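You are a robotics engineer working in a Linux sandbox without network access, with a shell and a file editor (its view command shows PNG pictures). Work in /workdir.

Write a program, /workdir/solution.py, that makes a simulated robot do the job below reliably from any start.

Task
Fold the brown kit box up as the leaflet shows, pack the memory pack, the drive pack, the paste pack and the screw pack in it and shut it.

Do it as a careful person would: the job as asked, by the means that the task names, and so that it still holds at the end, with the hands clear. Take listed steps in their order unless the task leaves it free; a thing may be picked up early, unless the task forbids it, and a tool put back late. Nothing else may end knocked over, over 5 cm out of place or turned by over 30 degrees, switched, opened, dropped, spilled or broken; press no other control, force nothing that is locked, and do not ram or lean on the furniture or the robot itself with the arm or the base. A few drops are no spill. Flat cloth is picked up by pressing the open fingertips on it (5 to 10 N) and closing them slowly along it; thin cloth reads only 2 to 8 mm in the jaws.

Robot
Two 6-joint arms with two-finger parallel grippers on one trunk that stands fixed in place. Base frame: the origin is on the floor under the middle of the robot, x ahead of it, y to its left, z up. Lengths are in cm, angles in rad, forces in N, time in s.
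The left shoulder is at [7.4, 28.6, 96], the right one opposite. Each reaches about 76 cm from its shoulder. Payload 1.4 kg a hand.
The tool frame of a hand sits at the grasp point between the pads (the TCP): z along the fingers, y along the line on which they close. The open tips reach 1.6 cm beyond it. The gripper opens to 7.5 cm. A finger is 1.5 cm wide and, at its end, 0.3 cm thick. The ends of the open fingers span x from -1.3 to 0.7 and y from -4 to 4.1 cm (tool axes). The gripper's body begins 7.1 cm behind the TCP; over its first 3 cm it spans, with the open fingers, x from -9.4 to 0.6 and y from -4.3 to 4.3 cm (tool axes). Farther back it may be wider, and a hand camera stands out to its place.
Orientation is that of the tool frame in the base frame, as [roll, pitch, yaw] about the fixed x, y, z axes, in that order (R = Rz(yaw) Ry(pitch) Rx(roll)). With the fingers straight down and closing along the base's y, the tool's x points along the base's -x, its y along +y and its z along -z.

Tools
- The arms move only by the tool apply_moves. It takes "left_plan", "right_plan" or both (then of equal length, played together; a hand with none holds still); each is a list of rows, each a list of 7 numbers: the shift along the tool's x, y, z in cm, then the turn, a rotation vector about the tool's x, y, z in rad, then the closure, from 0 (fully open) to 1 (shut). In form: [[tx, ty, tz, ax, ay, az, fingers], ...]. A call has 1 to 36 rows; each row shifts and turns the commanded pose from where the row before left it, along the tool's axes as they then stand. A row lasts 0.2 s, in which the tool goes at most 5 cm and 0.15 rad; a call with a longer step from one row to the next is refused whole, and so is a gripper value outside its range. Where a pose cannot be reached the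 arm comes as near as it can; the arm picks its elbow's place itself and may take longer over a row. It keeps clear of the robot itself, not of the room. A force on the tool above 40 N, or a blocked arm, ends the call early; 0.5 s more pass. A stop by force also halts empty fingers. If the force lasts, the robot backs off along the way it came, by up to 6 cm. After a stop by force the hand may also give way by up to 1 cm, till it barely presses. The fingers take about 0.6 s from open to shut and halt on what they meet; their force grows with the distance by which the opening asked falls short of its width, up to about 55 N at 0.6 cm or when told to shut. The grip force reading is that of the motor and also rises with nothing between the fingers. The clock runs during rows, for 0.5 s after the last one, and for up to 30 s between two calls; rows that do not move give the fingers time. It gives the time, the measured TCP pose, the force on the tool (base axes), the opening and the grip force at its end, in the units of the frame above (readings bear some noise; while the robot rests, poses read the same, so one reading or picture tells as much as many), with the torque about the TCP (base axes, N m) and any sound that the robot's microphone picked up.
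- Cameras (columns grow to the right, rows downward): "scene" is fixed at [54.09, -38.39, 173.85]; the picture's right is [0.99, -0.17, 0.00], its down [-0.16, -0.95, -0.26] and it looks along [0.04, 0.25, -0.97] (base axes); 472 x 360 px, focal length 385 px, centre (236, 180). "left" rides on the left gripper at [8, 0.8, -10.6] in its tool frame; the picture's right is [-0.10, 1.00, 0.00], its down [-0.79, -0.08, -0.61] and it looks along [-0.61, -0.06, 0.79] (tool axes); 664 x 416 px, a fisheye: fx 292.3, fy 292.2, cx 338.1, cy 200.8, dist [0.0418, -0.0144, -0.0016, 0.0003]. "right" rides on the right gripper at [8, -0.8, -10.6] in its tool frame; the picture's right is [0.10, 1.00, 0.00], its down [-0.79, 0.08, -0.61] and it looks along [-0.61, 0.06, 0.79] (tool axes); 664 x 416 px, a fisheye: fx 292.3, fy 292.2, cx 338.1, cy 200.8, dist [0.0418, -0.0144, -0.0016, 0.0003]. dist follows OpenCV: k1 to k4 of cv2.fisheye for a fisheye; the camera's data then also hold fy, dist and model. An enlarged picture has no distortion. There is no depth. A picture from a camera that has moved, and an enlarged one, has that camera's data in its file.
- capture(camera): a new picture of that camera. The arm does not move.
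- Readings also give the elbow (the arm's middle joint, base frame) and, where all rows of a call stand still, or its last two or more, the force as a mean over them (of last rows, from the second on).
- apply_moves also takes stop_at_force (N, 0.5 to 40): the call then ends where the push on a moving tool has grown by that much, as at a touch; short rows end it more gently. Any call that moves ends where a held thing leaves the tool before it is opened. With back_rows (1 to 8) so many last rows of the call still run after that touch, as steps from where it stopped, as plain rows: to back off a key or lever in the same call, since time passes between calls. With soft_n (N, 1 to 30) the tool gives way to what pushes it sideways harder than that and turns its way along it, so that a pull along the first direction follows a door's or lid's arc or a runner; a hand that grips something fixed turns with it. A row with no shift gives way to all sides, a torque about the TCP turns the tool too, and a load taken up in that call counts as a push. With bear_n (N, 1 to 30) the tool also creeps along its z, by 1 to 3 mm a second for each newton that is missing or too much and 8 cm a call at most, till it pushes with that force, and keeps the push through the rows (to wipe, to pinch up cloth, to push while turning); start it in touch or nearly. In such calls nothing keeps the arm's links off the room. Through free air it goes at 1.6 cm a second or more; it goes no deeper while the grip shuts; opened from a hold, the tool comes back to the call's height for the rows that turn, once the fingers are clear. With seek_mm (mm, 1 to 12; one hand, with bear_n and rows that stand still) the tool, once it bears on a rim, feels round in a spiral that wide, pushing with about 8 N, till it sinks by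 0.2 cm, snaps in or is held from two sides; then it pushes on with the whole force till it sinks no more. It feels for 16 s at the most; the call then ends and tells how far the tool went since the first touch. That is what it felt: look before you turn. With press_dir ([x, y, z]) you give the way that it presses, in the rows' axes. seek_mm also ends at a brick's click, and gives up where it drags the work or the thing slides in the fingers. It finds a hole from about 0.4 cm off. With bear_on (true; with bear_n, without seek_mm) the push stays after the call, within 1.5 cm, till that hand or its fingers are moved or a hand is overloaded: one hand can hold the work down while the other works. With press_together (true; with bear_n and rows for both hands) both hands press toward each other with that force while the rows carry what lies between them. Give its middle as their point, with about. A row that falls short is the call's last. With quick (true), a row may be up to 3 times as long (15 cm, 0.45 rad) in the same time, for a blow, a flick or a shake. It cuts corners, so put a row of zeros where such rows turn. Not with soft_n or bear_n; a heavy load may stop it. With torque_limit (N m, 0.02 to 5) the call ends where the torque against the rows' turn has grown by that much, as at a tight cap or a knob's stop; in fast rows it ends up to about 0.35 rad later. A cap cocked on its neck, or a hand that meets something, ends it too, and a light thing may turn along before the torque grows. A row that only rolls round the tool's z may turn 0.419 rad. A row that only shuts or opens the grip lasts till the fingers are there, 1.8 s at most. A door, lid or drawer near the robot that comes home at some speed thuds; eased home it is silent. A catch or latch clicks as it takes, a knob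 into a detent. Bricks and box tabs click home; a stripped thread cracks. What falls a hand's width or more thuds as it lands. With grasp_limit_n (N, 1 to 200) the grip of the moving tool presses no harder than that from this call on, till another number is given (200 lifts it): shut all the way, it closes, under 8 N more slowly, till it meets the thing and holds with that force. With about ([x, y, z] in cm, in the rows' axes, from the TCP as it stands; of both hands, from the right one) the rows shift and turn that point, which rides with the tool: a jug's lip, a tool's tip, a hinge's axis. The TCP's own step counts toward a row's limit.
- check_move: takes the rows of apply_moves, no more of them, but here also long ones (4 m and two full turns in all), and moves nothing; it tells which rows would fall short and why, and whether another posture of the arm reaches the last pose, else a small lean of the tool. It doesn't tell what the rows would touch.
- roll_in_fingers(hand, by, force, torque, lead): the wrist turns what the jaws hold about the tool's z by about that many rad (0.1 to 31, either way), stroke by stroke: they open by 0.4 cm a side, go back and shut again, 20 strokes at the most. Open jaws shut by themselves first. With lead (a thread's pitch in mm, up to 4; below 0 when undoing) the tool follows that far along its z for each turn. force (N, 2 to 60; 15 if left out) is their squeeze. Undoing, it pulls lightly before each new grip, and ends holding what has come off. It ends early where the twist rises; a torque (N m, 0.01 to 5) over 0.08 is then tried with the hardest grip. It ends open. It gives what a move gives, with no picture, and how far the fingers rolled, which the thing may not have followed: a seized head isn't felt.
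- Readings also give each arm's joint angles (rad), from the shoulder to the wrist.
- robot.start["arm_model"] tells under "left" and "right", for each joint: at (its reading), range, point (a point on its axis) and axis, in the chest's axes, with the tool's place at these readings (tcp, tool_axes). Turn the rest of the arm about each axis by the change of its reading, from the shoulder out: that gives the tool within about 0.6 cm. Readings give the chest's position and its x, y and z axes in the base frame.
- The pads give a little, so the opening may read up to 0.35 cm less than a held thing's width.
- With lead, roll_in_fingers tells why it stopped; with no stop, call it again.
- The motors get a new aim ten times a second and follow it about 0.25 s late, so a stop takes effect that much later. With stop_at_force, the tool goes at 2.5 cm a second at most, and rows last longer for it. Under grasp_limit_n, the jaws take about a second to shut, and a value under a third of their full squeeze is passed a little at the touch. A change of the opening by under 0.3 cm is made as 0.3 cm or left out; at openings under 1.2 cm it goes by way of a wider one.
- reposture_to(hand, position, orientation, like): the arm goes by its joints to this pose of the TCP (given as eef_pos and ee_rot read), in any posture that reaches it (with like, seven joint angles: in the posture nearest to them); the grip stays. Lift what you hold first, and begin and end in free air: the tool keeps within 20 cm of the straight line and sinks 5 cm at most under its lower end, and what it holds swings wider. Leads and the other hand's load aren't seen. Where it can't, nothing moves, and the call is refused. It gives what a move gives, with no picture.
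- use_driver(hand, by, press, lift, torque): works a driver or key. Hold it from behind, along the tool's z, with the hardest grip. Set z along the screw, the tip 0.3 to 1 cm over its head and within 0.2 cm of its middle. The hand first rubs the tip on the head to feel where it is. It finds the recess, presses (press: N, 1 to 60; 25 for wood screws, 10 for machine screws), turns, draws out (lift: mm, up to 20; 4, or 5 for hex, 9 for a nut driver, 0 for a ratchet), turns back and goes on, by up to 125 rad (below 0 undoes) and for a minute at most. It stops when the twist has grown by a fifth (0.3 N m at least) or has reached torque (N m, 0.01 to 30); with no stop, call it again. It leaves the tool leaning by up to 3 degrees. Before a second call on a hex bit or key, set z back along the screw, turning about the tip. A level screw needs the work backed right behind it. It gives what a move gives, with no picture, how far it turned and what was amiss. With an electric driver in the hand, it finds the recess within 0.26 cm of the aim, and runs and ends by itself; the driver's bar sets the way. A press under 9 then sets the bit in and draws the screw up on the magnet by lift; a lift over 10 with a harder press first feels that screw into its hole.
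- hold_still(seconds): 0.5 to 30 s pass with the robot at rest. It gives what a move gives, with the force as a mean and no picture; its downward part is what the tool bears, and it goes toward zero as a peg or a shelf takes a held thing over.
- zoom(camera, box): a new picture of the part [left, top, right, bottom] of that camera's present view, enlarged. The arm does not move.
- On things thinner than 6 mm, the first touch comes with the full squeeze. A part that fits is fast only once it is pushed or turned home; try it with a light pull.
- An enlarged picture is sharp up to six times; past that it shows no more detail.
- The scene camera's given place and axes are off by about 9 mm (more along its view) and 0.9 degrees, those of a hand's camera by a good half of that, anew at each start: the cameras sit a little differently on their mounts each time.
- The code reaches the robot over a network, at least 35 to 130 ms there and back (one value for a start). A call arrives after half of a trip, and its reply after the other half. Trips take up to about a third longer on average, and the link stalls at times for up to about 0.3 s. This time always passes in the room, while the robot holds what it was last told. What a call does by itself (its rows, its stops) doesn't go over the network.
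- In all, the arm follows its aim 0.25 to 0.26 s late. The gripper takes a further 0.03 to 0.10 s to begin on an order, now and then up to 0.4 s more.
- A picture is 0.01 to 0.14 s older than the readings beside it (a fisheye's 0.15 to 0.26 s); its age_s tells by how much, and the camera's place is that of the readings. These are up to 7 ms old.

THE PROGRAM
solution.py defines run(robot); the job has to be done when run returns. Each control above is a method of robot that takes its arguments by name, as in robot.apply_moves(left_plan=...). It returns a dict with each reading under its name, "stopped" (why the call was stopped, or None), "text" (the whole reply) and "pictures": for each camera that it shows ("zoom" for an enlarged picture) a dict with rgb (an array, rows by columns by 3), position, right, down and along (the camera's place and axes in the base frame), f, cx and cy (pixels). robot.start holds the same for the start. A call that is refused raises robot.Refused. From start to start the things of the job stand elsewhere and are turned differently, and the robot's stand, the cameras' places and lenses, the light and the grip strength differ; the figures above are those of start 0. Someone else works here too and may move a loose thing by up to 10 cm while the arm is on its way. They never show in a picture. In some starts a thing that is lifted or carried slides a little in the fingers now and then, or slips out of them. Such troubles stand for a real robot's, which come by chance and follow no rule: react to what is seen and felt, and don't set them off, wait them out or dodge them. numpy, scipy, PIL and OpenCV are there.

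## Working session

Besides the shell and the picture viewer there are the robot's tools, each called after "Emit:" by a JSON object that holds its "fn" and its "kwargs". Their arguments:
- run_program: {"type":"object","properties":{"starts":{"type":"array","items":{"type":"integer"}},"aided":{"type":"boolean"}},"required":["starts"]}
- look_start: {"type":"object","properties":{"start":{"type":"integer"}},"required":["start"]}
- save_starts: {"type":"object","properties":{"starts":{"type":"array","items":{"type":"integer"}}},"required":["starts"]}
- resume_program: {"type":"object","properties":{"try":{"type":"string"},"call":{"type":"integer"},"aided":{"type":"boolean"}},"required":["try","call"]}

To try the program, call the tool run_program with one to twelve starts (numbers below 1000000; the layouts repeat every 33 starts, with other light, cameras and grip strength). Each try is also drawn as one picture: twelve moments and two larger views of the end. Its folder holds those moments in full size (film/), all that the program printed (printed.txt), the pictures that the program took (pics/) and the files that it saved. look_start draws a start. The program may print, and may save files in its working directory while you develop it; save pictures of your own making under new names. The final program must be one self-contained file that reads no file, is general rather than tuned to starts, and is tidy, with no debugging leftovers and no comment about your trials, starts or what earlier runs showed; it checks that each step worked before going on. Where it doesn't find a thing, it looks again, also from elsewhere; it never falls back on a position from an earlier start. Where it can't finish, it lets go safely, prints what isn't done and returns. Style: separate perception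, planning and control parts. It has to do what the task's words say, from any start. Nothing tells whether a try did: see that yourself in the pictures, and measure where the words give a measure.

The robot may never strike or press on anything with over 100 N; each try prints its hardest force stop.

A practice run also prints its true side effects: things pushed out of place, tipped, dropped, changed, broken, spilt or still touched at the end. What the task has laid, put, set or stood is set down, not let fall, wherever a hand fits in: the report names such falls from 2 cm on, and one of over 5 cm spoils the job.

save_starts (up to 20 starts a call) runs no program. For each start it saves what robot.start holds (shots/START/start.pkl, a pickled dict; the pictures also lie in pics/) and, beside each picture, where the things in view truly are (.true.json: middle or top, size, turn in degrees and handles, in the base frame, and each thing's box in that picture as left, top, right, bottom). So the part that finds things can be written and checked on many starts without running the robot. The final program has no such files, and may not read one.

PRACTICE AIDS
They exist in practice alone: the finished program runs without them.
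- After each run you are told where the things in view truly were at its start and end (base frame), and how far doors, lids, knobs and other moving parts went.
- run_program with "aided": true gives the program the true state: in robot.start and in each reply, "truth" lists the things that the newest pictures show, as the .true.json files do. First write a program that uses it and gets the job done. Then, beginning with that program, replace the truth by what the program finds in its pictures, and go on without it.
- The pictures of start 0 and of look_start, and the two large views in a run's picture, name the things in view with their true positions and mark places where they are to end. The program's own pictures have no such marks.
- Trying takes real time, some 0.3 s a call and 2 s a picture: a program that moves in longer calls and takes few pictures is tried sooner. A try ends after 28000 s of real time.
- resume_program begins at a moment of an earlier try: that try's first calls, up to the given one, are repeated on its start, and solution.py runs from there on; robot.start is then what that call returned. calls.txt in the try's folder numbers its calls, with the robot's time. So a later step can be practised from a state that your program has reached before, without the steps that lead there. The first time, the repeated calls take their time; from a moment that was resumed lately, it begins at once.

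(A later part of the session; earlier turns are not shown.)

```bash
cd /workdir; cat src/40_planning.py src/45_strokes.py
```

```text
# ======================================================================== planning: room for the arms

Way = namedtuple("Way", "pose width force at", defaults=(OPEN, np.zeros(3), np.array([0, 0, TIP])))
Way.__doc__ = "A stop on a hand's way: pose, opening, the force to exert and its point in the tool frame."


def stacked(ways):
    """One Way of arrays from a list of stops, which become its last index."""
    return Way(*(np.stack(part, np.ndim(ways[0].width)) for part in zip(*ways)))


def picked(ways, index):
    return Way(*(part[index] for part in ways))


def placed(T, way):
    return way._replace(pose=T @ way.pose, force=rotate(T, way.force))


def shifted(way, shift):
    return way._replace(pose=pose(shift) @ way.pose)


def unloaded(way):
    return way._replace(force=0 * way.force)


def touch(R, at, place, width, force=(0, 0, 0)):
    """The stop at which the tool's point `at` lies on `place`."""
    T = pose(np.asarray(place, float) - rotate(R, at), R)
    zero = np.zeros(T.shape[:-2] + (3,))
    return Way(T, zero[..., 0] + width, zero + force, zero + at)


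def pointing(pitch=90, bearing=0, roll=0):
    """Fingers `pitch` degrees below the level toward `bearing`; at roll 0 the camera is underneath."""
    return rz(rad(bearing)) @ ry(rad(pitch)) @ TOOL_AXES @ rz(rad(roll))


def joint_slack(q):
    return np.minimum(np.minimum(q - Q_LOW, Q_HIGH - q).min(-1), 2.95 - q[..., 2])


def body_slack(side, q, width):
    corners = apply(forward(side, q), on_hand(HAND_CORNERS, width))
    return np.where(np.abs(corners[..., 1]) < 47, corners[..., 0], 99).min(-1) - BODY_FRONT


def slack(arm, way):
    """Least margin, about in rad, of the joints to their ends and of the hand to the robot's body."""
    q, stretch = arm.solve(way.pose)
    told = q + lead(arm.side, q, way)
    return np.min([0.15 * stretch, joint_slack(q), joint_slack(told), 0.3 * (told[..., 2] - FORE_BEND),
                   0.08 + 0.1 * body_slack(arm.side, q, way.width), 0.08 + 0.1 * body_slack(arm.side, told, way.width),
                   0.08 + 4 * (0.25 - np.abs(told - q).max(-1))], 0)


def balls(arm, q, width):
    """Centres of the balls that cover the whole arm."""
    points, _, T = arm_chain(arm.side, q + arm.errors[:6])
    return np.concatenate([apply(T, on_hand(HAND_BALLS, width)), LINK_SHARES @ points], -2) + arm.errors[6:9]


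def stop_balls(arm, way):
    """The balls where the arm stands at these stops and where it is told to go."""
    q = arm.joints_for(way.pose)
    return np.stack([balls(arm, q, way.width), balls(arm, q + lead(arm.side, q, way), way.width)], -3)


def apart(a, b, chosen=slice(None)):
    """The least distance of each posture of one arm from all the postures of the other."""
    radii = GUARD_RADII[chosen].astype(np.float32)
    a, b = a[..., chosen, :].astype(np.float32), b[..., chosen, :].astype(np.float32).reshape(-1, 3)
    squares = (a * a).sum(-1)[..., None] + (b * b).sum(-1) - 2 * (a.reshape(-1, 3) @ b.T).reshape(*a.shape[:-1], len(b))
    return ((np.sqrt(np.maximum(squares, 0)) - np.resize(radii, len(b))).min(-1) - radii).min(-1)


class Room:
    """Where the box is, how it is folded, and what else the hands have to keep clear of."""

    def __init__(self):
        self.box = None
        self.angles = dict.fromkeys(HINGES, 0.0)
        self.things = np.zeros((0, 3))

    def card(self):
        return np.zeros((0, 3)) if self.box is None else apply(self.box, standing(self.angles))

    def margin(self, arm, q, width):
        """How far the arm keeps from the table and from things that are no part of the job."""
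        T = arm.pose_at(q)
        least = apply(T, on_hand(HAND_CORNERS, width))[..., 2].min(-1) - TABLE + 0.5
        centres = balls(arm, q, width)
        low, high = centres.reshape(-1, 3).min(0) - 7, centres.reshape(-1, 3).max(0) + 7
        near = self.things[((self.things > low) & (self.things < high)).all(1)]
        if len(near):
            squares = (centres * centres).sum(-1)[..., None] + (near * near).sum(-1) - 2 * centres @ near.T
            least = np.minimum(least, (np.sqrt(np.maximum(squares.min(-1), 0)) - BALL_RADII).min(-1))
        return least


def card_margin(way, card):
    return hand_clearance(way.pose, way.width, card).min(-1, initial=9)


def park_way(side, width=OPEN):
    return touch(pointing(80, -20 * MIRROR[side]), [0, 0, TIP], [30, -38 * MIRROR[side], TABLE + 19], width)


def find_route(arm, other, room, start, goal, width, load=None):
    """Joint angles through which the arm gets from start to goal without touching anything, or None."""
    card = room.card()
    rival = np.vstack([balls(other, other.q, other.width)[None], stop_balls(other, other.goal)])
    ends = arm.pose_at(np.array([start, goal]))
    wanted = np.array([0.15, 1.0, 2.5, 1.5, 1.5, 1.0, 1.5])

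    def margins(q):
        T = arm.pose_at(q)
        tips = apply(T, [[0, -width / 2, TIP], [0, width / 2, TIP]])[..., 2].min(-1) - TABLE
        near = card_margin(Way(T, width), card)
        if load is not None and len(card):
            near = np.minimum(near, norm(apply(T, load)[:, :, None] - card).min((1, 2)))
        return T, np.stack([joint_slack(q) + 0.1, body_slack(arm.side, q, width), tips, near,
                            room.margin(arm, q, width), apart(balls(arm, q, width), rival),
                            10 * (q[:, 2] - FORE_BEND - 0.1)], -1)

    at_ends = margins(np.array([start, goal]))[1]
    if at_ends[1, 5] < -0.5:
        return None

    def free(*stops):
        q = np.vstack([np.linspace(a, b, int(np.abs(b - a) @ [50, 50, 40, 25, 20, 10] / 2.5) + 3)
                       for a, b in zip(stops, stops[1:])])
        for part in np.array_split(q, len(q) // 24 + 1):
            T, have = margins(part)
            far, angle = gap(T[:, None], ends)
            need = np.minimum(wanted, (at_ends + wanted * ((far + 8 * angle) / 12 - 0.15)[..., None]).min(1))
            if (have < need).any():
                return False
        return True

    def exits(q, T):
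        found = [[q]]
        for shift in (4 * UP, -5 * T[:3, 2], 9 * UP, -11 * T[:3, 2], 6 * UP - 6 * T[:3, 2]):
            out, stretch = arm.solve(pose(np.outer([0.5, 1], shift)) @ T)
            if stretch.min() > 0 and free(q, *out):
                found.append([q, *out])
        return found

    if free(start, goal):
        return [goal]
    outs, ins = exits(start, ends[0]), exits(goal, ends[1])
    for out, into in sorted(itertools.product(outs, ins), key=lambda pair: len(pair[0]) + len(pair[1])):
        if free(out[-1], into[-1]):
            return out[1:] + into[::-1]
    return grow_route(arm.side, outs, ins, free)


def grow_route(side, outs, ins, free):
    """Grows two trees of free joint moves until they meet, then cuts the corners."""
    random = np.random.default_rng(0)
    trees, weights = [outs, ins], np.array([5, 5, 4, 2.5, 2, 1])
    for count in range(500):
        R = pointing(random.uniform(35, 100), random.uniform(-60, 60), random.uniform(-100, 100))
        place = [random.uniform(24, 55), MIRROR[side] * random.uniform(-50, 15), TABLE + random.uniform(8, 32)]
        target, stretch = inverse(side, pose(place, R))
        if stretch < 0 or joint_slack(target) < 0.05:
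            continue
        here, there = trees[count % 2], trees[1 - count % 2]
        branch = min(here, key=lambda b: norm((b[-1] - target) * weights))
        step = branch[-1] + (target - branch[-1]) * min(1, 2.5 / norm((branch[-1] - target) * weights))
        if not free(branch[-1], step):
            continue
        here.append(branch + [step])
        for meet in sorted(there, key=lambda b: norm((b[-1] - step) * weights))[:2]:
            if free(step, meet[-1]):
                path = (here[-1] + meet[::-1])[::-1 if count % 2 else 1]
                for i in range(len(path) - 2, 0, -1):
                    if free(path[i - 1], path[i + 1]):
                        del path[i]
                return path[1:]
    return None


# ======================================================================== planning: strokes on the box

Strokes = namedtuple("Strokes", "cost parts")
Strokes.__doc__ = "Many ways to do a step at once: their costs, and named lists of stops in the box frame."
Plan = namedtuple("Plan", "cost side parts hold pressed tip", defaults=(None, None, None))

CREASE_MOMENT, WORN_MOMENT = 1.2, 0.85
# Past this angle a side's ears meet the front and back walls, and each degree more takes this moment.
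EARS_MEET, EARS_MOMENT = 134, 3.2
REACH = {"side": 4.78, "wing": 3.89, "flap": 3.9, "front": 10.15, "lid": 15.19}
SPAN = {"side": 11.7, "wing": 10.0, "flap": 16.4, "front": 18.3, "lid": 17.5}
PLACES = {"side": (0, -2, 2, -4, 4), "wing": (0,), "flap": (0, -3, 3, -5, 5), "front": (0, -1.8, 1.8),
          "lid": (0, -3, 3)}
TURNS = np.array([(90, 0, roll) for roll in range(0, 360, 15)] + list(
    itertools.product((80, 68, 56, 45, 35), range(0, 360, 30), range(0, 360, 30))))


def finger_rings(finger):
    """Corners of three sections through the shut fingers (0) or through one of the open ones (-1, 1)."""
    def across(thick):
        return finger * np.array([OPEN / 2, OPEN / 2 + thick]) if finger else (-thick, thick)

    return [[[x, y, z] for y in across(np.interp(z, BLADE_Z, BLADE_THICK))
             for x in (0.42, np.interp(z, BLADE_Z, BLADE_BACK))] for z in (TIP, 0.3, -1.0)]


FINGER_RINGS = np.array([finger_rings(finger) for finger in (0, 1, -1)])
FINGER_EDGES = np.array([[x, s * np.interp(z, BLADE_Z, BLADE_THICK), z] for z in np.arange(TIP, -3.6, -0.25)
                         for x in (0.42, np.interp(z, BLADE_Z, BLADE_BACK)) for s in (-1, 1)])


def kind(name):
    return name.rstrip("LR")


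def overfold(rest):
    """How far a crease has to be bent to spring back to this angle."""
    return float(np.interp(rest, [0, 7, 25, 46, 92, 99], [10, 25, 53, 83, 163, 180]))


def section(x, z):
    return np.stack(np.broadcast_arrays(x, 0.0, z), -1)


class Stick:
    """The shut fingers, or one open finger's pad, at many turns and places along a crease, seen along it."""

    def __init__(self, frame, places):
        turned = pointing(*TURNS.T)
        along, finger, turn_index = (a.ravel() for a in np.meshgrid(places, (0, 1, -1), range(len(turned))))
        self.frames = frame @ pose(np.outer(along, [0, 1, 0]))
        self.R = frame[:3, :3].T @ turned[turn_index]
        self.cost = 0.05 * np.abs(along) + 1 + turned[turn_index, 2, 2]
        self.width, self.corners = OPEN * np.abs(finger), FINGER_RINGS[finger, 0]
        self.friction = np.where(finger, 0.6, 0.35)
        rings = np.einsum("cij,crkj->crki", self.R, FINGER_RINGS[finger])
        rise = rings[:, 1:].reshape(len(along), -1, 3) - rotate(self.R, self.foremost([-1, 0, -0.3]))[:, None]
        self.ramp = np.arctan2(rise[..., 0], rise[..., 2]).min(1)
        pad = finger[:, None] * self.R[:, :, 1]
        self.keep((finger == 0) | ((pad[:, 0] > 0) & (np.abs(pad[:, 1]) < 0.52) & (pad[:, 2] < 0.02)))

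    def keep(self, chosen):
        for name, value in vars(self).items():
            setattr(self, name, value[chosen])

    def foremost(self, direction):
        reach = self.corners @ (np.asarray(direction, float) @ self.R)[..., None]
        return self.corners[np.arange(len(reach)), reach[..., 0].argmax(1)]

    def against(self, reach, moment, angle, depth):
        """Pushes on a flap at this angle, with the tip `depth` past its edge."""
        a = rad(angle)
        out, ahead = section(np.cos(a), np.sin(a)), section(-np.sin(a), np.cos(a))
        on_edge = a + self.ramp < np.pi / 2
        slope = np.where(on_edge, np.pi / 2 - self.ramp, a)
        place = CARD / 2 * (UP - ahead) + reach * out - depth[:, None] * section(np.cos(slope), np.sin(slope))
        push = moment / np.where(on_edge, reach, reach - depth)
        along = push / np.tan(np.clip(a + self.ramp + self.friction, 0.2, np.pi / 2))
        at = self.foremost(ahead - 0.3 * out if angle > 90 else [-1, 0, -0.3])
        return placed(self.frames, touch(self.R, at, place, self.width, np.outer(push, ahead) - np.outer(along, out)))


def hinge_frame(angles, name):
    """A crease's frame on the underside of the card."""
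    return frames(angles)[PANELS[name].parent] @ pose(-CARD / 2 * UP) @ crease(name)


def astride(frame, places):
    """Makes stops for jaws that close across a crease; they lean in toward it, and tilt along it."""
    along, face, tilt = np.array(list(itertools.product(places, (1, -1), rad([0, -10, 10, -20, 20, -30, 30])))).T
    upright = rx(tilt) @ rz(face * np.pi / 2) @ rx(np.pi)
    moved = frame @ pose(np.outer(along, [0, 1, 0]))

    def stop(x, z, lean=0.0, push=(0, 0), width=OPEN, finger=1, out=0.0):
        at = np.c_[-0.4 * np.sign(upright[:, 2, 0].round(3)), finger * face * (width / 2 + out), TIP + 0 * face]
        return placed(moved, touch(ry(-rad(lean)) @ upright, at, [x, 0, z], width, section(*push)))

    return 0.05 * np.abs(along) + (tilt / 0.4) ** 2, stop


def prise_strokes(name, angles, goal):
    """A finger stands on the table, bears with its pad on a flat panel's edge and takes it up by friction."""
    reach = REACH[kind(name)]
    lift = CREASE_MOMENT * SPAN[kind(name)] / reach
    grip = 2 + 1.8 * lift
    cost, stop = astride(hinge_frame(angles, name), PLACES[kind(name)])

    def arc(angle, force=1.0, out=0.0):
        c, s = np.cos(rad(angle)), np.sin(rad(angle))
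        push = force * np.array([-grip * c - lift * s, lift * c - grip * s])
        return stop(reach * c + out, reach * s, np.interp(angle, [4.5, 25, 50], [-4.5, 15, 32]), push)

    return Strokes(cost, {
        "near": [stop(reach + 1, 1.3, -4.5), stop(reach + 0.9, 0.3, -4.5)],
        "touch": [stop(reach + 0.9, 0, -4.5, (0, -4))],
        "load": [stop(reach, 0, -4.5, (-grip - 0.8, -2.5)), stop(reach, 0, -4.5, (-grip, -1))],
        "prise": [arc(a) for a in (4, *np.linspace(10, goal, 4))],
        "away": [arc(goal, 0), stop(reach + 1, reach * np.sin(rad(goal)))]})


def sweep_strokes(name, angles, goal, scoop):
    """The shut fingers get behind a panel's raised edge and sweep it round its crease.

    To scoop, they wait like a ramp under the panel, which the other hand then presses down on them.
    """
    start = 20 if scoop else angles[name]
    reach, moment = REACH[kind(name)], (WORN_MOMENT if angles[name] > 4 else CREASE_MOMENT) * SPAN[kind(name)]
    stick = Stick(hinge_frame(angles, name), PLACES[kind(name)])
    stick.keep(stick.ramp > (0.5 if scoop else -0.15 - rad(start) / 2))
    edge = spot(stick.frames, [reach * np.cos(rad(start)), 0, reach * np.sin(rad(start))])[:, 2]
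    depth = np.clip(edge - 0.4, 0.3, 0.7 + 0.12 * reach)

    def back(way, by, up=0.0):
        return shifted(unloaded(way), rotate(stick.frames, [by, 0, 0]) + up * UP)

    first = stick.against(reach, moment, start, depth)
    sweep = np.linspace(start, goal, int((goal - start) / 15) + 2)
    if kind(name) == "side" and goal > EARS_MEET:
        sweep = np.r_[sweep[sweep < EARS_MEET - 5], EARS_MEET, goal]
    moments = moment + (kind(name) == "side") * EARS_MOMENT * np.maximum(0, sweep - EARS_MEET)
    arc = [stick.against(reach, m, a, np.minimum(depth, np.interp(a, [100, 130], [3, 0.9]))) for a, m in zip(sweep, moments)]
    clear = np.ones(len(depth), bool)
    for way, a in zip(arc, rad(sweep)):
        idle = spot(inv(stick.frames) @ way.pose, way.at * [1, -1, 1])
        beyond = idle @ section(np.cos(a), np.sin(a))
        clear &= (way.width == 0) | (idle[:, 2] > 0.5) & (
            (idle @ section(-np.sin(a), np.cos(a)) > 0.6) | (beyond > reach + 0.5) | (beyond < 0))
    if scoop:
        parts = {"under": [back(first, 4, 1), back(first, 0)], "over": arc}
    else:
        parts = {"near": [back(first, 1.1, 3), back(first, 1.1)], "over": arc}
    if goal > 120:
        parts["away"] = [unloaded(arc[-2]), back(arc[-1], 0.5, reach)]
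    else:
        parts["away"] = [back(arc[-1], 0.8 * reach), back(arc[-1], 0.8 * reach + 1, 3)]
    return Strokes(np.where(clear, stick.cost + 0.15 * norm(first.force), np.inf), parts)


def ear_strokes(name, angles, goal):
    """The shut fingers swing an ear round its upright crease; they touch it low, or else the side would give way."""
    F = frames({**angles, PANELS[name].parent: 93, name: 0})[PANELS[name].parent] @ crease(name)
    up = np.sign(F[2, 1])
    length = 6.06 if kind(name) == "ear" else 5.46
    turned = np.tile(pointing(*TURNS[TURNS[:, 0] > 40].T), (3, 1, 1))
    follows = np.repeat([0, 0.4, 0.8], len(turned) // 3)
    rows, heights = np.arange(len(turned)), {}

    def stop(angle, off=0.0, force=0.0, lift=0.0):
        swung = F @ pose(R=ry(-rad(angle)))
        R = rz(-up * follows * rad(angle)) @ turned
        edges = apply(pose([length - 1.3, -up * 1.3, 0], swung[:3, :3].T @ R), FINGER_EDGES - [0, 0, TIP])
        on_ear = (edges[..., 0] < length + 0.1) & (edges[..., 1] * up < 2.2)
        first = np.where(on_ear, edges[..., 2], -9).argmax(1)
        heights[angle] = edges[rows, first, 1] * up + 2.45
        place = apply(swung, edges[rows, first] * [1, 1, 0] - [0, 0, CARD / 2 + off]) + lift * UP
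        return touch(R, FINGER_EDGES[first], place, 0, force * swung[:3, 2])

    rest = angles[name]
    back = np.linspace(goal, max(70, rest), 4)
    parts = {"near": [stop(rest, 1, lift=4.5), stop(rest, 1)],
             "over": [stop(a, force=1.3) for a in np.linspace(rest, goal, int((goal - rest) / 22) + 2)],
             "away": [stop(a) for a in back[1:]] + [stop(back[-1], 0.7), stop(back[-1], 0.7, lift=4.5)]}
    leverage = np.array([height * np.cos(rad(angle)) for angle, height in heights.items()])
    return Strokes(1 + turned[:, 2, 2] + leverage.max(0).clip(0) - 0.3 * leverage.min(0), parts)


def tuck_strokes(angles):
    """One finger pushes the inner wall up, over and down, while the other comes to back the front wall."""
    cost, stop = astride(hinge_frame(angles, "front"), (0, -1.5, 1.5))
    rest, bent, upright = rad(angles["front"]), rad(angles["top"] + angles["inner"]), rad(90)

    def push(front, over, force):
        a = front + over
        off = CARD / 2 + 0.3 * np.sin(over / 2)
        x, z = 5.0 * np.cos(front) + 3.6 * np.cos(a), CARD / 2 + 5.0 * np.sin(front) + 3.6 * np.sin(a)
        return stop(x + off * np.sin(a), z - off * np.cos(a), -15, force * np.array([-np.sin(a), np.cos(a)]), 6.0, -1, 0.25)

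    def squeeze(x, z, lean, force):
        return stop(x, z, lean, (0, -force), (0.15 - x) / np.cos(rad(lean)), -1)

    x, z = 5 * np.cos(rest) + 5.5 * np.cos(rest + bent), 5 * np.sin(rest) + 5.5 * np.sin(rest + bent)
    first = stop(x + 1.3, z - 1.8, -15, width=6.0, finger=-1, out=0.25)
    return Strokes(cost, {
        "near": [shifted(first, 3.5 * UP), first],
        "over": [push(a, bent, 2) for a in rad(np.array([70, 90])) if a > rest + 0.2]
        + [push(upright, a, 4.5) for a in rad(np.array([25, 50, 70])) if a > bent] + [squeeze(-4.0, 5.2, -15, 4)],
        "down": [squeeze(-4.0, 4.1, -13, 5), squeeze(-3.7, 2.9, -10, 5.5), squeeze(-3.3, 1.7, -6, 5.5),
                 squeeze(-2.9, CARD, 0, 7)],
        "home": [squeeze(-1.6, CARD, 0, 7)] + [stop(-0.34, CARD, 0, (0, -7), 0, 0)] * 4,
        "away": [stop(-0.34, CARD + 0.2, width=3.0, finger=0)] * 3 + [stop(-0.34, 6.5, width=3.0, finger=0)]})


# ======================================================================== planning: which hand does what

HOLD_SPOTS = {"floor": list(itertools.product((-6, -3, 0, 3, 6), (-3.5, 0, 3.5))),
              "lid": list(itertools.product((-7, -3.5, 0, 3.5, 7), (13.5, 16, 19)))}


def fingertip(R):
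    """The corner of the shut fingers' end that comes down first."""
    return np.array([0.4, 0.25, TIP]) * np.where([True, True, False], -np.tanh(8 * R[..., 2, :]), 1)


def thinned(order, count):
    """The first few of a ranking, and ever fewer of the rest."""
    return order[np.unique(np.geomspace(1, len(order), count).round().astype(int)) - 1] if len(order) > count else order


def reachable(side, poses):
    q, stretch = inverse(side, poses)
    return np.minimum(joint_slack(q) + 0.03, stretch) > 0


def tipped(angles):
    """Pressing the raised lid flat tips the floor up; its weight opens the crease a little."""
    return {**angles, "tipped": 1, "lid": angles["lid"] - 4}


class Holds:
    """The ways in which the shut fingers can press a panel on the table while the card takes these shapes."""

    def __init__(self, room, panel, shapes):
        self.room, self.panel = room, panel
        self.spots = np.array([[*at, CARD] for at in HOLD_SPOTS[panel]])
        R = np.tile(pointing(*TURNS[TURNS[:, 0] > 40].T), (len(self.spots), 1, 1))
        which = np.repeat(np.arange(len(self.spots)), len(R) // len(self.spots))
        ways = touch(R, fingertip(R), self.spots[which], 0, -UP)
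        card = cKDTree(np.vstack([standing(shape) for shape in shapes]))
        free = card.query(apply(ways.pose, on_hand(HAND_BALLS, 0)), distance_upper_bound=5)[0] - HAND_BALLS[:, 4]
        clear = (free.min(1) > 0.4) & (apply(ways.pose, on_hand(HAND_CORNERS, 0))[..., 2].min(1) > 0.6)
        self.all, self.all_spots = picked(ways, clear), which[clear]

    def presses(self, ways):
        """How hard a hold at each spot has to press to keep the blank from sliding, turning or tipping."""
        points, forces = spot(ways.pose, ways.at), ways.force
        twist = np.cross(points - self.spots[:, None], forces)[..., 2]
        need = (np.hypot(norm(forces[:, :2]), twist / 10) / 0.45 + np.maximum(forces[:, 2], 0.8 * forces[:, 2])).max(1)
        for axis, sign in itertools.product((0, 1), (1, -1)):
            edge = (sign * PANELS[self.panel].outline[:, axis]).min()
            tipping = (forces[:, 2] * (sign * points[:, axis] - edge) - sign * forces[:, axis] * points[:, 2]).max()
            need = np.maximum(need, 1.3 * (tipping - 8) / (sign * self.spots[:, axis] - edge))
        return np.maximum(need, 8 if forces.any() else 4)

    def within_reach(self, arm, box):
        """Makes a function that gives this arm's best holds, with their costs, beside the other arm's strokes."""
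        found = np.flatnonzero(reachable(arm.side, box @ self.all.pose))
        ways = placed(box, picked(self.all, found))
        ease = slack(arm, ways._replace(force=8 * ways.force))
        cost = 1 + ways.pose[:, 2, 2] + 4 * np.maximum(0, 0.3 - ease)
        best = thinned(np.flatnonzero(ease > 0.07)[np.argsort(cost[ease > 0.07])], 900)
        ways, cost, spots = picked(ways, best), cost[best], self.all_spots[found[best]]
        q = arm.joints_for(ways.pose)
        most, own = np.minimum(22, 0.245 / np.abs(lead(arm.side, q, ways)).max(1)), balls(arm, q, ways.width)

        def beside(rival, strokes):
            press = self.presses(strokes)[spots]
            able = np.flatnonzero(press < most)
            distance = apart(own[able], rival, KEY_BALLS)
            total = cost[able] + press[able] / 10 + 0.3 * np.maximum(0, 3 - distance)
            return [(total[k], picked(ways, able[k])._replace(force=-press[able[k]] * UP))
                    for k in np.flatnonzero(distance > 0.5)[np.argsort(total[distance > 0.5])][:3]]

        return beside

    def safe(self, arm, hold, rival):
        return (slack(arm, hold) > 0.07 and self.room.margin(arm, arm.joints_for(hold.pose), 0.0) > 1
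                and apart(stop_balls(arm, hold), rival).min() > 0)

    def pressing(self, box, hold):
        """The stops on which the hand comes down on the panel."""
        level = spot(inv(box) @ hold.pose, hold.at)
        raised = rotate(box, spot(frames(self.room.angles)[self.panel], level - CARD / 2 * UP) - level)
        return [shifted(unloaded(hold), raised + 2.5 * UP), shifted(unloaded(hold), raised), unloaded(hold), hold]


class Step:
    """A step's strokes, and the ways in which the other hand could hold the blank down meanwhile."""

    def __init__(self, room, strokes, moving, swing, held="floor", tip_first=False):
        self.room = room
        self.pressed = tipped(room.angles) if held == "lid" else room.angles
        self.names = [name for name, part in strokes.parts.items() for _ in part]
        ways = stacked([way for part in strokes.parts.values() for way in part])
        clear = apply(ways.pose, on_hand(HAND_CORNERS, ways.width))[..., 2].min((1, 2)) > 0.3
        clear &= np.isfinite(strokes.cost)
        self.ways, self.cost = picked(ways, clear), strokes.cost[clear]
        self.keys = np.linspace(0, len(self.names) - 1, 4).round().astype(int)
        self.still, self.checked = standing(self.pressed, skip=family(moving)), {}
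        self.holds = held and Holds(room, held, [{**self.pressed, **change} for change in [{}, *swing]])
        self.tips = tip_first and Holds(room, "lid", [tipped(room.angles)])

    def fits(self, i):
        if i not in self.checked:
            self.checked[i] = card_margin(picked(self.ways, i), self.still).min() > 0.25
        return self.checked[i]

    def workers(self, arm, box):
        """Numbers and costs of some strokes that this arm can do."""
        found = np.flatnonzero(reachable(arm.side, box @ self.ways.pose[:, self.keys]).all(1))
        least = slack(arm, placed(box, picked(self.ways, np.ix_(found, self.keys)))).min(1)
        cost = self.cost[found] + 6 * np.maximum(0, 0.25 - least)
        best = thinned(np.flatnonzero(least > 0.07)[np.argsort(cost[least > 0.07])], 60)
        good = slack(arm, placed(box, picked(self.ways, found[best]))).min(1) > 0.07
        return list(zip(found[best[good]], cost[best[good]]))

    def options(self, arm, helper, box):
        """Costs of this arm's strokes, each with the holds that suit it best."""
        strokes = self.workers(arm, box)
        if not (self.holds and strokes):
            return [(cost, arm, i, None) for i, cost in strokes]
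        beside = self.holds.within_reach(helper, box)
        return [(cost + more, arm, i, hold) for i, cost in strokes for more, hold in beside(
            stop_balls(arm, placed(box, picked(self.ways, (i, self.keys))))[:, 1], picked(self.ways, i))]

    def tipping(self, helper, box, rival):
        """The stops on which the helper tips the floor up while the other hand comes under it."""
        for _, hold in self.tips.within_reach(helper, box)(rival, unloaded(picked(self.ways, 0))):
            if self.tips.safe(helper, hold, rival):
                return self.tips.pressing(box, hold)
        return None

    def plan(self, rig, box):
        """The best way to do the step with the box at this pose, or None."""
        options = [option for side in SIDES for option in self.options(rig[side], rig[OTHER[side]], box)]
        for cost, arm, i, hold in sorted(options, key=lambda option: option[0]):
            own, helper = placed(box, picked(self.ways, i)), rig[OTHER[arm.side]]
            if not self.fits(i) or self.room.margin(arm, arm.joints_for(own.pose), own.width).min() < 0.6:
                continue
            rival = stop_balls(arm, own)
            if hold and not self.holds.safe(helper, hold, rival):
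                continue
            tip = self.tips and self.tipping(helper, box, rival[:2])
            if tip is None:
                continue
            parts = {name: [] for name in self.names}
            for k, name in enumerate(self.names):
                parts[name].append(picked(own, k))
            return Plan(cost, arm.side, parts, hold and self.holds.pressing(box, hold), self.pressed, tip)
        return None


def prise_step(room, name, goal):
    return Step(room, prise_strokes(name, room.angles, goal), name, [{name: goal}])


def sweep_step(room, name, goal):
    held = "lid" if PANELS[name].parent == "lid" else "floor"
    angles = tipped(room.angles) if held == "lid" else room.angles
    scoop = name != "lid" and angles[name] < 12
    swing = [{name: a} for a in np.linspace(angles[name], goal, 4)]
    return Step(room, sweep_strokes(name, angles, goal, scoop), name, swing, held, scoop and held == "floor")


def ear_step(room, name, goal):
    return Step(room, ear_strokes(name, room.angles, goal), name, [{name: a} for a in (45, 90, 130, goal)])


def tuck_step(room):
    swing = [{"front": 90, "top": min(a, 90), "inner": max(0, a - 90)} for a in (0, 45, 90, 135)]
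    return Step(room, tuck_strokes(room.angles), "front", swing)
```

```bash
cd /workdir; cat src/47_moving.py src/50_control.py src/55_skills.py x/spy.py x/t1.py x/feas.py
```

```text
# ======================================================================== planning: moving the box

DRAG_SPOTS = {"floor": [(0, 0), (-5, 0), (5, 0), (0, -4), (0, 4), (-6.5, -4), (6.5, -4), (-6.5, 4), (6.5, 4)],
              "front": [(-7, -8.6), (0, -8.6), (7, -8.6)], "inner": [(-6.5, -14), (0, -14), (6.5, -14)],
              "back": [(-7, 8.6), (0, 8.6), (7, 8.6)], "lid": [(-6.5, 14), (6.5, 14), (0, 15), (-6.5, 20), (6.5, 20)]}
DRAG_PRESS = 9.0


def course(start, target):
    """Poses of the box on its way."""
    far, angle = gap(start, target)
    return np.array([blend(start, target, s) for s in np.linspace(0, 1, int(max(far / 4, angle / 0.15)) + 3)])


def usable(room, arm, ways, cost, groups, most):
    """Of each group of ways, the best few that the arm can follow without touching anything."""
    found = np.flatnonzero(reachable(arm.side, ways.pose).all(1))
    least = slack(arm, picked(ways, found)).min(1)
    found, cost = found[least > 0.07], (cost[found] + 4 * np.maximum(0, 0.3 - least))[least > 0.07]
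    chosen = np.concatenate([np.zeros(0, int)] + [
        thinned(np.flatnonzero(groups[found] == g)[np.argsort(cost[groups[found] == g])], most) for g in set(groups[found])])
    if len(chosen):
        own = picked(ways, found[chosen])
        chosen = chosen[room.margin(arm, arm.joints_for(own.pose), own.width).min(1) > 0.6]
    return found[chosen], cost[chosen]


def drag_plan(rig, room, target):
    """Fingertips press on the flat blank and slide it: one to shift it, two far apart to turn it as well."""
    flat = [name for name in DRAG_SPOTS if frames(room.angles)[name][2, 2] > np.cos(rad(4))]
    spots = np.array([[*at, CARD] for name in flat for at in DRAG_SPOTS[name]])
    boxes, turned = course(room.box, target), pointing(*TURNS[TURNS[:, 0] > 50].T)
    which = np.repeat(np.arange(len(spots)), len(turned))
    R = np.tile(turned, (len(spots), 1, 1))[:, None]
    places = np.swapaxes(apply(boxes, spots), 0, 1)[which]
    ways = touch(R, fingertip(R), places, 0, DRAG_PRESS * (0.45 * unit(np.gradient(places, axis=1)) - UP))
    card = standing(room.angles)
    clear = np.ones(len(R), bool)
    for k in (0, -1) if len(card) else ():
        centres = apply(inv(boxes[k]) @ ways.pose[:, k], on_hand(HAND_BALLS, 0))
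        clear &= (cKDTree(card).query(centres, distance_upper_bound=5)[0] - HAND_BALLS[:, 4]).min(1) > 0.6
    ways, which = picked(ways, clear), which[clear]
    best = {side: usable(room, rig[side], ways, 1 + ways.pose[:, 0, 2, 2], which, 12) for side in SIDES}
    options = []
    if gap(room.box, target)[1] < rad(4):
        options = [(cost + 0.1 * norm(spots[which[i]]), {side: i}) for side in SIDES for i, cost in zip(*best[side])]
    elif len(best["left"][0]) and len(best["right"][0]):
        (left, left_cost), (right, right_cost) = best["left"], best["right"]
        keys = [0, len(boxes) // 2, -1]
        own = {side: stop_balls(rig[side], picked(ways, np.ix_(best[side][0], keys)))[:, :, 1] for side in SIDES}
        for n, (i, cost) in enumerate(zip(left, left_cost)):
            between = norm(spots[which[right]] - spots[which[i]])
            guard = np.min([apart(own["right"][:, k], own["left"][n, k]) for k in range(3)], 0)
            total = cost + right_cost + 30 / np.maximum(between, 1) + 0.3 * np.maximum(0, 4 - guard)
            options += [(total[k], {"left": i, "right": right[k]}) for k in np.flatnonzero((between > 15) & (guard > 1))]
    if not options:
        return None
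    hands = {}
    for side, i in min(options, key=lambda option: option[0])[1].items():
        path = [picked(ways, (i, k)) for k in range(len(boxes))]
        first, last = unloaded(path[0]), unloaded(path[-1])
        hands[side] = {"near": [shifted(first, 1.5 * UP)], "press": [first, first._replace(force=-DRAG_PRESS * UP)],
                       "drag": path, "away": [last._replace(force=-DRAG_PRESS * UP), last, shifted(last, 1.5 * UP)]}
    return hands


def lead_plan(rig, room, target):
    """The jaws take a standing side wall from above and lead the box."""
    cost, grips = [], []
    for name in ("sideL", "sideR"):
        more, stop = astride(hinge_frame(room.angles, name), (0, -3, 3))
        x = 4.2 * np.cos(rad(room.angles[name]))
        if room.angles[name] > 70:
            cost.append(more)
            grips.append(stop(x, 2.8, room.angles[name] - 90, width=3.0, finger=0))
    grips, boxes = Way(*(np.concatenate(part) for part in zip(*grips))), course(room.box, target)
    ways, card = stacked([placed(box, grips) for box in boxes]), standing(room.angles)
    options = [(total, side, i) for side in SIDES
               for i, total in zip(*usable(room, rig[side], ways, np.concatenate(cost), np.zeros(len(grips.width)), 30))]
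    for _, side, i in sorted(options):
        if card_margin(picked(grips, i), card) > 0.3:
            path = [picked(ways, (i, k)) for k in range(len(boxes))]
            shut = [way._replace(width=0.0) for way in path]
            return {side: {"near": [shifted(path[0], 3.5 * UP), path[0]], "grip": shut[:1], "drag": shut,
                           "open": path[-1:], "away": [shifted(path[-1], 3.5 * UP)]}}
    return None


def move_plan(rig, room, target):
    """Named lists of stops for each hand that take the box to the target or part of the way, or None."""
    walled = max(room.angles["sideL"], room.angles["sideR"]) > 70
    shift = pose(target[:3, 3], room.box[:3, :3])
    goals = [target, blend(room.box, target, 0.5), shift, blend(room.box, shift, 0.5), blend(room.box, target, 0.25)]
    for goal in goals:
        far, angle = gap(room.box, goal)
        for plan in (lead_plan, drag_plan) if walled else (drag_plan,):
            hands = (far > 1 or angle > rad(4)) and plan(rig, room, goal)
            if hands:
                return hands
    return None


# ======================================================================== control: the arms

class Stuck(Exception):
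    """A step could not be carried out."""


class Arm(ArmModel):
    """One arm: where it is, and what it was last told."""

    def __init__(self, side):
        super().__init__(side)
        self.moving = np.zeros(6)
        self.bias = np.array([0, -0.003, 0, 0, 0, 0])
        self.loaded = False
        self.q = self.width = self.squeeze = self.aim = self.goal = None

    def read(self, reply):
        self.q = np.array(reply[self.side + "_joint angles"])[[0, 1, 3, 4, 5, 6]]
        self.width = reply[self.side + "_grip_width"]
        self.squeeze = reply[self.side + "_finger_force"]

    @property
    def rest(self):
        return self.q - PLAY * self.moving

    @property
    def pose(self):
        return self.pose_at(self.rest)

    @property
    def miss(self):
        """How far the working point of the hand is from where it was sent."""
        return spot(self.pose, self.goal.at) - spot(self.goal.pose, self.goal.at)

    def felt(self):
        """The force that the hand exerts, from how far the joints trail their aims."""
        trail = inverse(self.side, self.aim)[0] - self.q - self.bias - self.moving * FRICTION
        spread = np.array([0.002, 0.004, 0.004, 0.004, 0.003, 0.003])
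        model = levers(self.side, self.q, self.goal.at) / (STIFFNESS * spread)[:, None]
        return np.linalg.lstsq(model, trail / spread, rcond=None)[0]

    def aims_for(self, stops, counts, by_joints):
        """Aims and openings that lead through the stops, allowing for friction and the wanted forces."""
        last = self.goal
        x = self.joints_for(last.pose) if np.any(last.force) else self.rest
        aims, run = [], np.zeros(6)
        for stop, count in zip(stops, counts):
            q0, q1 = self.joints_for(last.pose), self.joints_for(stop.pose)
            for s in np.arange(1, count + 1) / count:
                q = q0 + s * (q1 - q0) if by_joints else self.joints_for(blend(last.pose, stop.pose, s))
                mix = Way(None, *(np.add(a, s * np.subtract(b, a)) for a, b in zip(last[1:], stop[1:])))
                step = q - x
                moves = np.abs(step) > 0.001
                run = np.where(moves, np.where(np.sign(step) == self.moving, run, 0) + np.abs(step), run)
                self.moving = np.where(moves, np.sign(step), self.moving)
                x = np.where(moves, q, x)
                aim = x + lead(self.side, q, mix) + self.bias + self.moving * (FRICTION + PLAY)
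                aims.append((forward(self.side, np.clip(aim, Q_LOW + 0.003, Q_HIGH - 0.003)), mix.width))
            last = stop
        self.goal = last
        return aims, x, run

    def rows_to(self, T, width, parts):
        start, rows = self.aim, []
        for share in np.arange(1, parts + 1) / parts:
            now = blend(start, T, share)
            D, self.aim = inv(self.aim) @ now, now
            rows.append([*D[:3, 3].tolist(), *turn_vec(D[:3, :3]).tolist(), float(np.clip(1 - width / OPEN, 0, 1))])
        return rows


class Rig:
    """Both arms, moved along ways given in true base coordinates."""

    def __init__(self, robot):
        self.robot = robot
        self.arms = {side: Arm(side) for side in SIDES}
        self.heard = ""
        self.read(robot.start)
        for arm in self.arms.values():
            arm.aim, arm.goal = forward(arm.side, arm.q), Way(arm.pose)

    def __getitem__(self, side):
        return self.arms[side]

    def read(self, reply):
        for arm in self.arms.values():
            arm.read(reply)
        return reply

    def follow(self, ways, step=1.0, turn_step=0.07, by_joints=False, free=False, **options):
        """Moves the hands through their lists of stops together. Tells whether they got through."""
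        counts = []
        for i in range(len(next(iter(ways.values())))):
            count = 1
            for side, stops in ways.items():
                last = stops[i - 1] if i else self[side].goal
                far, angle = gap(last.pose, stops[i].pose)
                count = max(count, far / step, angle / turn_step, norm(stops[i].force - last.force) / 4)
            counts.append(int(np.ceil(count * (1.4 if by_joints else 1))))
        plans = {side: self[side].aims_for(stops, counts, by_joints) for side, stops in ways.items()}
        if not self.send({side: plan[0] for side, plan in plans.items()}, **options):
            return False
        if free:
            for side, (_, q, run) in plans.items():
                arm = self[side]
                arm.bias = arm.bias + np.where(run > 0.008, 0.3 * np.clip(q - arm.rest, -0.01, 0.01), 0)
        return True

    def move(self, side, *stops, **options):
        return self.follow({side: list(stops)}, **options)

    def send(self, aims, **options):
        """Plays the aims as rows. Tells whether the hands got to the last one."""
        count, done = len(next(iter(aims.values()))), 0
        while done < count:
            rows, sources = {side: [] for side in aims}, []
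            for i in range(done, count):
                gaps = [gap(self[side].aim, aims[side][i][0]) for side in aims]
                parts = int(np.ceil(max(max(far / 4.8, angle / 0.14, 0.001) for far, angle in gaps)))
                if sources and len(sources) + parts > 36:
                    break
                sources += [i] * parts
                for side in aims:
                    rows[side] += self[side].rows_to(*aims[side][i], parts)
            reply = self.read(self.robot.apply_moves(**{side + "_plan": rows[side] for side in rows}, **options))
            done = sources[-1] + 1
            if reply["stopped"] or "out of reach" in reply["text"]:
                goals = {side: self[side].goal for side in aims}
                for side in aims:
                    self.anchor(side)
                lost = re.search(r"row (\d+).*left the tool", reply["text"])
                if not lost or any(self[side].loaded for side in aims):
                    return False
                done = min(sources[int(lost[1]) - 1] + 1, count - 1 + (len(sources) == 1))
                for side in aims:
                    self[side].goal = goals[side]
        return True

    def anchor(self, side):
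        """Lets the arm rest where it is, so that its commanded pose is known again."""
        arm = self[side]
        q = np.clip(arm.q + arm.bias, Q_LOW + 0.003, Q_HIGH - 0.003)
        arm.aim = forward(side, q)
        try:
            self.read(self.robot.reposture_to(
                hand=side, position=arm.aim[:3, 3].tolist(), like=np.insert(q, 2, 0).tolist(),
                orientation=Rotation.from_matrix(arm.aim[:3, :3]).as_euler("xyz").tolist()))
        except self.robot.Refused:
            arm.aim = forward(side, arm.q)
        arm.goal = Way(arm.pose, arm.goal.width, at=arm.goal.at)

    def settle(self, side, within=0.15):
        arm = self[side]
        for _ in range(3):
            if norm(arm.miss) > within:
                self.move(side, arm.goal, free=True)

    def grip(self, side, width, **options):
        arm = self[side]
        arm.goal = arm.goal._replace(width=width)
        return self.send({side: [(arm.aim, width)]}, **options)

    def travel(self, room, side, way, load=None):
        """Takes the hand through free air to a stop. Tells whether there was a way."""
        arm = self[side]
        for _ in range(3):
            route = find_route(arm, self[OTHER[side]], room, arm.joints_for(arm.goal.pose), arm.joints_for(way.pose),
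                               max(arm.width, way.width), load)
            if route is None:
                return False
            stops = [way._replace(pose=arm.pose_at(q)) for q in route[:-1]] + [way]
            if self.move(side, *stops, by_joints=True, free=True, step=4.5, turn_step=0.13):
                return True
        return False

    def park(self, room, side):
        way = park_way(side, self[side].goal.width)
        return gap(self[side].pose, way.pose)[0] < 3 or self.travel(room, side, way)


# ======================================================================== control: carrying out strokes

PACE = {"near": 0.7, "touch": 0.5, "load": 0.6, "prise": 1.0, "under": 1.1, "press": 0.8, "drag": 1.2, "over": 0.9, "down": 0.6,
        "home": 0.5, "away": 1.5}


def bring(rig, room, ways):
    """Takes the hands through free air to their stops, parking a hand that is in the way."""
    for order, parked in ((list(ways), []), (list(ways), [OTHER[list(ways)[0]]]), (list(ways)[::-1], SIDES)):
        for side in parked:
            rig.park(room, side)
        if all(rig.travel(room, side, ways[side]) for side in order):
            return
    raise Stuck("no free way for the arms")


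def press(rig, side, stops):
    rig.settle(side, 0.25)
    rig.move(side, *stops[1:], step=0.8)
    trace("hold", rig[side])


def let_up(rig, side, stops):
    rig.move(side, *stops[-2::-1], step=0.8)


def carry_out(rig, room, plan, dwell=0):
    """Does a planned step. Tells whether the hands got through it."""
    side, helper = plan.side, OTHER[plan.side]
    arm, first = rig[side], next(iter(plan.parts.values()))[0]
    angles, scoops = room.angles, "under" in plan.parts
    early = plan.tip or (not scoops and plan.hold)
    if not plan.hold:
        rig.park(room, helper)
        bring(rig, room, {side: first})
    elif plan.tip or (early and "tipped" in plan.pressed):
        rig.park(room, side)
        bring(rig, room, {helper: early[0]})
    else:
        bring(rig, room, {helper: plan.hold[0], side: first})
    if early:
        press(rig, helper, early)
        room.angles = tipped(angles) if plan.tip else plan.pressed
    through = gap(arm.goal.pose, first.pose)[0] < 0.1 or rig.travel(room, side, first)
    room.angles = angles
    holding = early
    if through:
        rig.settle(side)
        offset = np.zeros(3)
        for name, part in plan.parts.items():
            if through or name == "away":
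                through &= rig.move(side, *[shifted(way, offset) for way in part], step=PACE[name])
                if name == "touch":
                    offset[2] += np.clip(arm.miss[2], -0.6, 0.6)
                if name == "load":
                    offset[:2] += np.clip(arm.miss[:2], -1, 1)
                if name == "over" and dwell:
                    rig.read(rig.robot.hold_still(seconds=dwell))
                trace(name, arm)
                if name == "under":
                    if plan.tip:
                        let_up(rig, helper, plan.tip)
                        through &= rig.travel(room, helper, plan.hold[0])
                        trace("rests", arm)
                    holding = through and plan.hold
                    if holding:
                        press(rig, helper, plan.hold)
    if holding:
        let_up(rig, helper, holding)
    return through


def act(rig, room, hands):
    """Takes one hand or both through their named lists of stops together."""
    for side in SIDES:
        if side not in hands:
            rig.park(room, side)
    bring(rig, room, {side: parts["near"][0] for side, parts in hands.items()})
    through = True
    for name in next(iter(hands.values())):
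        if name in ("grip", "open"):
            for side, parts in hands.items():
                rig.grip(side, parts[name][0].width)
        elif through or name == "away":
            through &= rig.follow({side: parts[name] for side, parts in hands.items()}, step=PACE[name])
    return through

import pickle,time
np.set_printoptions(precision=2,suppress=True,linewidth=170)
TRUE_NAME={'front':'front wall','top':'wall top','inner':'inner wall','back':'back wall','lid':'lid','flap':'lid flap','sideL':'left side','sideR':'right side','earL':'left front ear','earR':'right front ear','heelL':'left back ear','heelR':'right back ear','wingL':'left lid wing','wingR':'right lid wing'}
class Spy:
    def __init__(s,robot):
        s.r=robot; s.start=robot.start; s.Refused=robot.Refused; s.truth={}; s.t=0; s.n=0; s.take(robot.start)
    def take(s,r):
        s.t=r.get('t',s.t); s.last=r
        for t in r.get('truth',[]) or []: s.truth[t['name'].replace('brown kit box ','')]=t
    def __getattr__(s,name):
        def call(**kw):
            try: r=getattr(s.r,name)(**kw)
            except s.Refused as e: print('  REFUSED',name,str(e)[:100]); raise
            s.take(r); s.n+=1
            if name in('apply_moves','reposture_to','hold_still'):
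                odd=[l for l in r['text'].split('\n') if l and not l.startswith(('t:','left_','right_','chest','left joints','right joints','stops so far'))]
                if odd: print('  !!',s.t,str(odd)[:130])
            return r
        return call
    def box(s):
        b=s.truth['brown kit box']; return pose([*b['centre'][:2],74],rz(np.radians(b['yaw'])))
    def angles(s): return {n:s.truth[TRUE_NAME[n]]['now'] if TRUE_NAME[n] in s.truth else 0. for n in HINGES}
    def say(s,*names):
        b=s.truth['brown kit box']
        return f"[{b['centre'][0]},{b['centre'][1]},{b['yaw']:.0f}"+(f" TILT{b['tilt']}" if b['tilt'] else '')+'] '+' '.join(f"{k}={v:.0f}" for k,v in s.angles().items() if abs(v)>1.5 and (not names or k in names))
def save_state(spy,rig,tag,extra=None):
    pickle.dump((spy.n,{k:dict(a.__dict__,goal=tuple(a.goal)) for k,a in rig.arms.items()},spy.truth,extra),open(f'state_{tag}.pkl','wb')); print('#',tag,'call',spy.n)
def load_state(spy,rig,run,tag):
    spy.n,A,truth,extra=pickle.load(open(f'/workdir/runs/{run}/state_{tag}.pkl','rb'))
    for k,d in A.items(): rig[k].__dict__.update(d,goal=Way(*d['goal']))
    spy.truth=truth; spy.take(spy.start); return extra
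def scene_at(spy,p,half):
    if not hasattr(scene_at,'c'): scene_at.c=spy.start.get('pictures',{}).get('scene') or spy.capture(camera='scene')['pictures']['scene']
    c=scene_at.c; d=np.asarray(p)-c['position'];z=d@c['along'];u=c['cx']+c['f']*(d@c['right'])/z;v=c['cy']+c['f']*(d@c['down'])/z;h=half*c['f']/z
    return spy.zoom(camera='scene',box=[float(x) for x in(max(0,u-h*1.3),max(0,v-h),min(472,u+h*1.3),min(360,v+h))])
CAL={0: {'left': [0.007, -0.0118, 0.0042, 0.0602, -0.0042, -0.015, 1.7726, 0.3076, -0.4436, -0.207, 0.0277, -0.025, -0.0017, 0.0004, 0.0021], 'right': [-0.0158, -0.0143, 0.007, 0.005, -0.0115, 0.0174, -0.0397, 0.2711, -0.1185, -0.4584, 0.2258, -0.3472, 0.0007, 0.0008, 0.0041]}, 9: {'left': [0.0002, -0.0171, 0.0109, -0.0198, 0.0222, -0.0137, 0.0078, -0.3492, 0.0386, 0.1447, 0.4, 0.1203, -0.0097, -0.0019, -0.0013], 'right': [0.0079, -0.0133, 0.0028, 0.0323, 0.0258, 0.0589, 1.1338, -0.2319, -0.2032, -0.1028, -0.0909, -0.7378, 0.0009, -0.009, -0.0026]}, 20: {'left': [0.0115, -0.0235, 0.0162, 0.057, 0.0467, 0.0521, 1.9381, -0.6013, -0.4282, -0.087, 0.1868, -0.0783, -0.0006, 0.003, 0.0005], 'right': [0.0055, -0.0124, -0.0031, 0.0374, 0.0492, 0.0161, 0.4564, 0.3793, -0.314, -0.8678, 0.1001, 0.8943, -0.0002, -0.0016, 0.0035]}}
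SPY=[None]
QUIET=["down","home",'hold','near','away','under','rests','touch','load']
def trace(name,arm):
    if name in QUIET: return
    s=SPY[0]; B=s.box()[:3,:3].T
    print(f'   {name:7} miss {B@arm.miss} felt {np.round(B@arm.felt(),1)} w{arm.width:.1f}',s.say(*getattr(s,'focus',())))
def begin(robot,run=None,tag=None,cal=None):
    spy=Spy(robot); SPY[0]=spy; rig=Rig(spy); room=Room(); spy.rig=rig
    if run: load_state(spy,rig,run,tag)
    if cal is not None:
        for k in SIDES: rig[k].errors=np.array(CAL[cal][k]); rig[k].goal=Way(rig[k].pose)
    sync(spy,room,False); return spy,rig,room
def sync(spy,room,look=True):
    if look:
        r=spy.capture(camera='scene'); seen={t['name'].replace('brown kit box ','') for t in r['truth']}
        if 'brown kit box' not in seen or any(TRUE_NAME[n] not in seen for n in getattr(spy,'focus',())[:2]):
            room.angles=spy.angles()
            for k in SIDES: spy.rig.park(room,k)
            spy.capture(camera='scene')
    room.box=spy.box(); room.angles=spy.angles()
def do(spy,rig,room,label,step,*focus,**kw):
    t=time.time(); p=step.plan(rig,room.box); spy.focus=focus
    if not p: print(label,'NO PLAN'); return False
    h=p.hold and p.hold[-1]
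    print(label,p.side,f'cost {p.cost:.1f} z',room.box[:3,:3].T@list(p.parts.values())[0][0].pose[:3,2],h and ('hold',spot(inv(room.box)@h.pose,h.at)[:2],h.force[2].round()))
    ok=carry_out(rig,room,p,**kw); sync(spy,room); print(' ->',ok,spy.say(*focus)); return ok
def stepwise(names):
    old=Rig.move
    def move(self,side,*stops,**o):
        if o.get('step') in [PACE[n] for n in names] and not o.get('by_joints'):
            ok=True
            for w in stops:
                ok&=old(self,side,w,**o); trace('. %.2f %.2f'%(spot(w.pose,w.at)[2]-74,SPY[0].truth['brown kit box']['centre'][2]),self[side])
            return ok
        return old(self,side,*stops,**o)
    Rig.move=move
def drag(spy,rig,room,x,y,a,n=4):
    T=pose([x,y,74],rz(rad(a)))
    for k in range(n):
        far,ang=gap(room.box,T)
        if far<1.2 and ang<rad(5): break
        t=time.time(); p=move_plan(rig,room,T); t=time.time()-t
        if not p: print('NO DRAG'); return
        d={s:(spot(inv(room.box)@v['drag'][0].pose,v['drag'][0].at)[:2].round(0).tolist()) for s,v in p.items()}
        ok=act(rig,room,p); spy.focus=(); sync(spy,room); print('drag',ok,d,'grip' in list(p.values())[0],f'{t:.1f}s',(x,y,a),'->',spy.say('lid','sideL','sideR'))
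def run(robot):
    spy,rig,room=begin(robot,'046_start9','front'); A=lambda n:room.angles[n]
    stepwise(['down','home'])
    do(spy,rig,room,'tuck',tuck_step(room),'front','top','inner','sideL','sideR')
    save_state(spy,rig,'tuck')
    for k in SIDES: rig.park(room,k)
    scene_at(spy,room.box[:3,3],13)
import sys,time,pickle; sys.path.insert(0,'/workdir/tmp')
from sol import *
class R: start=pickle.load(open('/workdir/shots/9/start.pkl','rb'))
rig=Rig(R); room=Room()
def steps(room):
    A=room.angles
    yield 'lid',prise_step(room,'lid',32); A['lid']=6
    yield 'lid2',sweep_step(room,'lid',58); A['lid']=25
    for n in ('sideL','sideR'):
        yield n,sweep_step(room,n,88); A[n]=46
    for n in ('sideL','sideR'):
        yield n+'2',sweep_step(room,n,158); A[n]=88
    for n in ('earL','earR','heelL','heelR'): yield n,ear_step(room,n,145); A[n]=82
    yield 'front',sweep_step(room,'front',88); A['front']=46
    yield 'tuck',tuck_step(room)
    A.update(front=90,top=90,inner=90,earL=90,earR=90)
    for n in ('wingL','wingR','flap'):
        yield n,sweep_step(room,n,88); A[n]=46
        yield n+'2',sweep_step(room,n,175); A[n]=96
if __name__=='__main__':
    poses=[(39,7.7,-34),(40,5,-35),(36,5,-60),(40,10,-60),(30,5,-90),(36,15,-90),(42,8,-10),(38,2,-10),(45,12,-45)]
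    print(' '*12,*[f'{str(p):>14}' for p in poses])
    for n,s in steps(room):
        t=time.time(); out=[s.plan(rig,pose([x,y,74],rz(rad(a)))) for x,y,a in poses]
        print(f'{n:6}{len(s.cost):5} ',*[f'{p.side[0]} {p.cost:4.1f}'.rjust(14) if p else '-'.rjust(14) for p in out],f'{time.time()-t:.1f}s')
```

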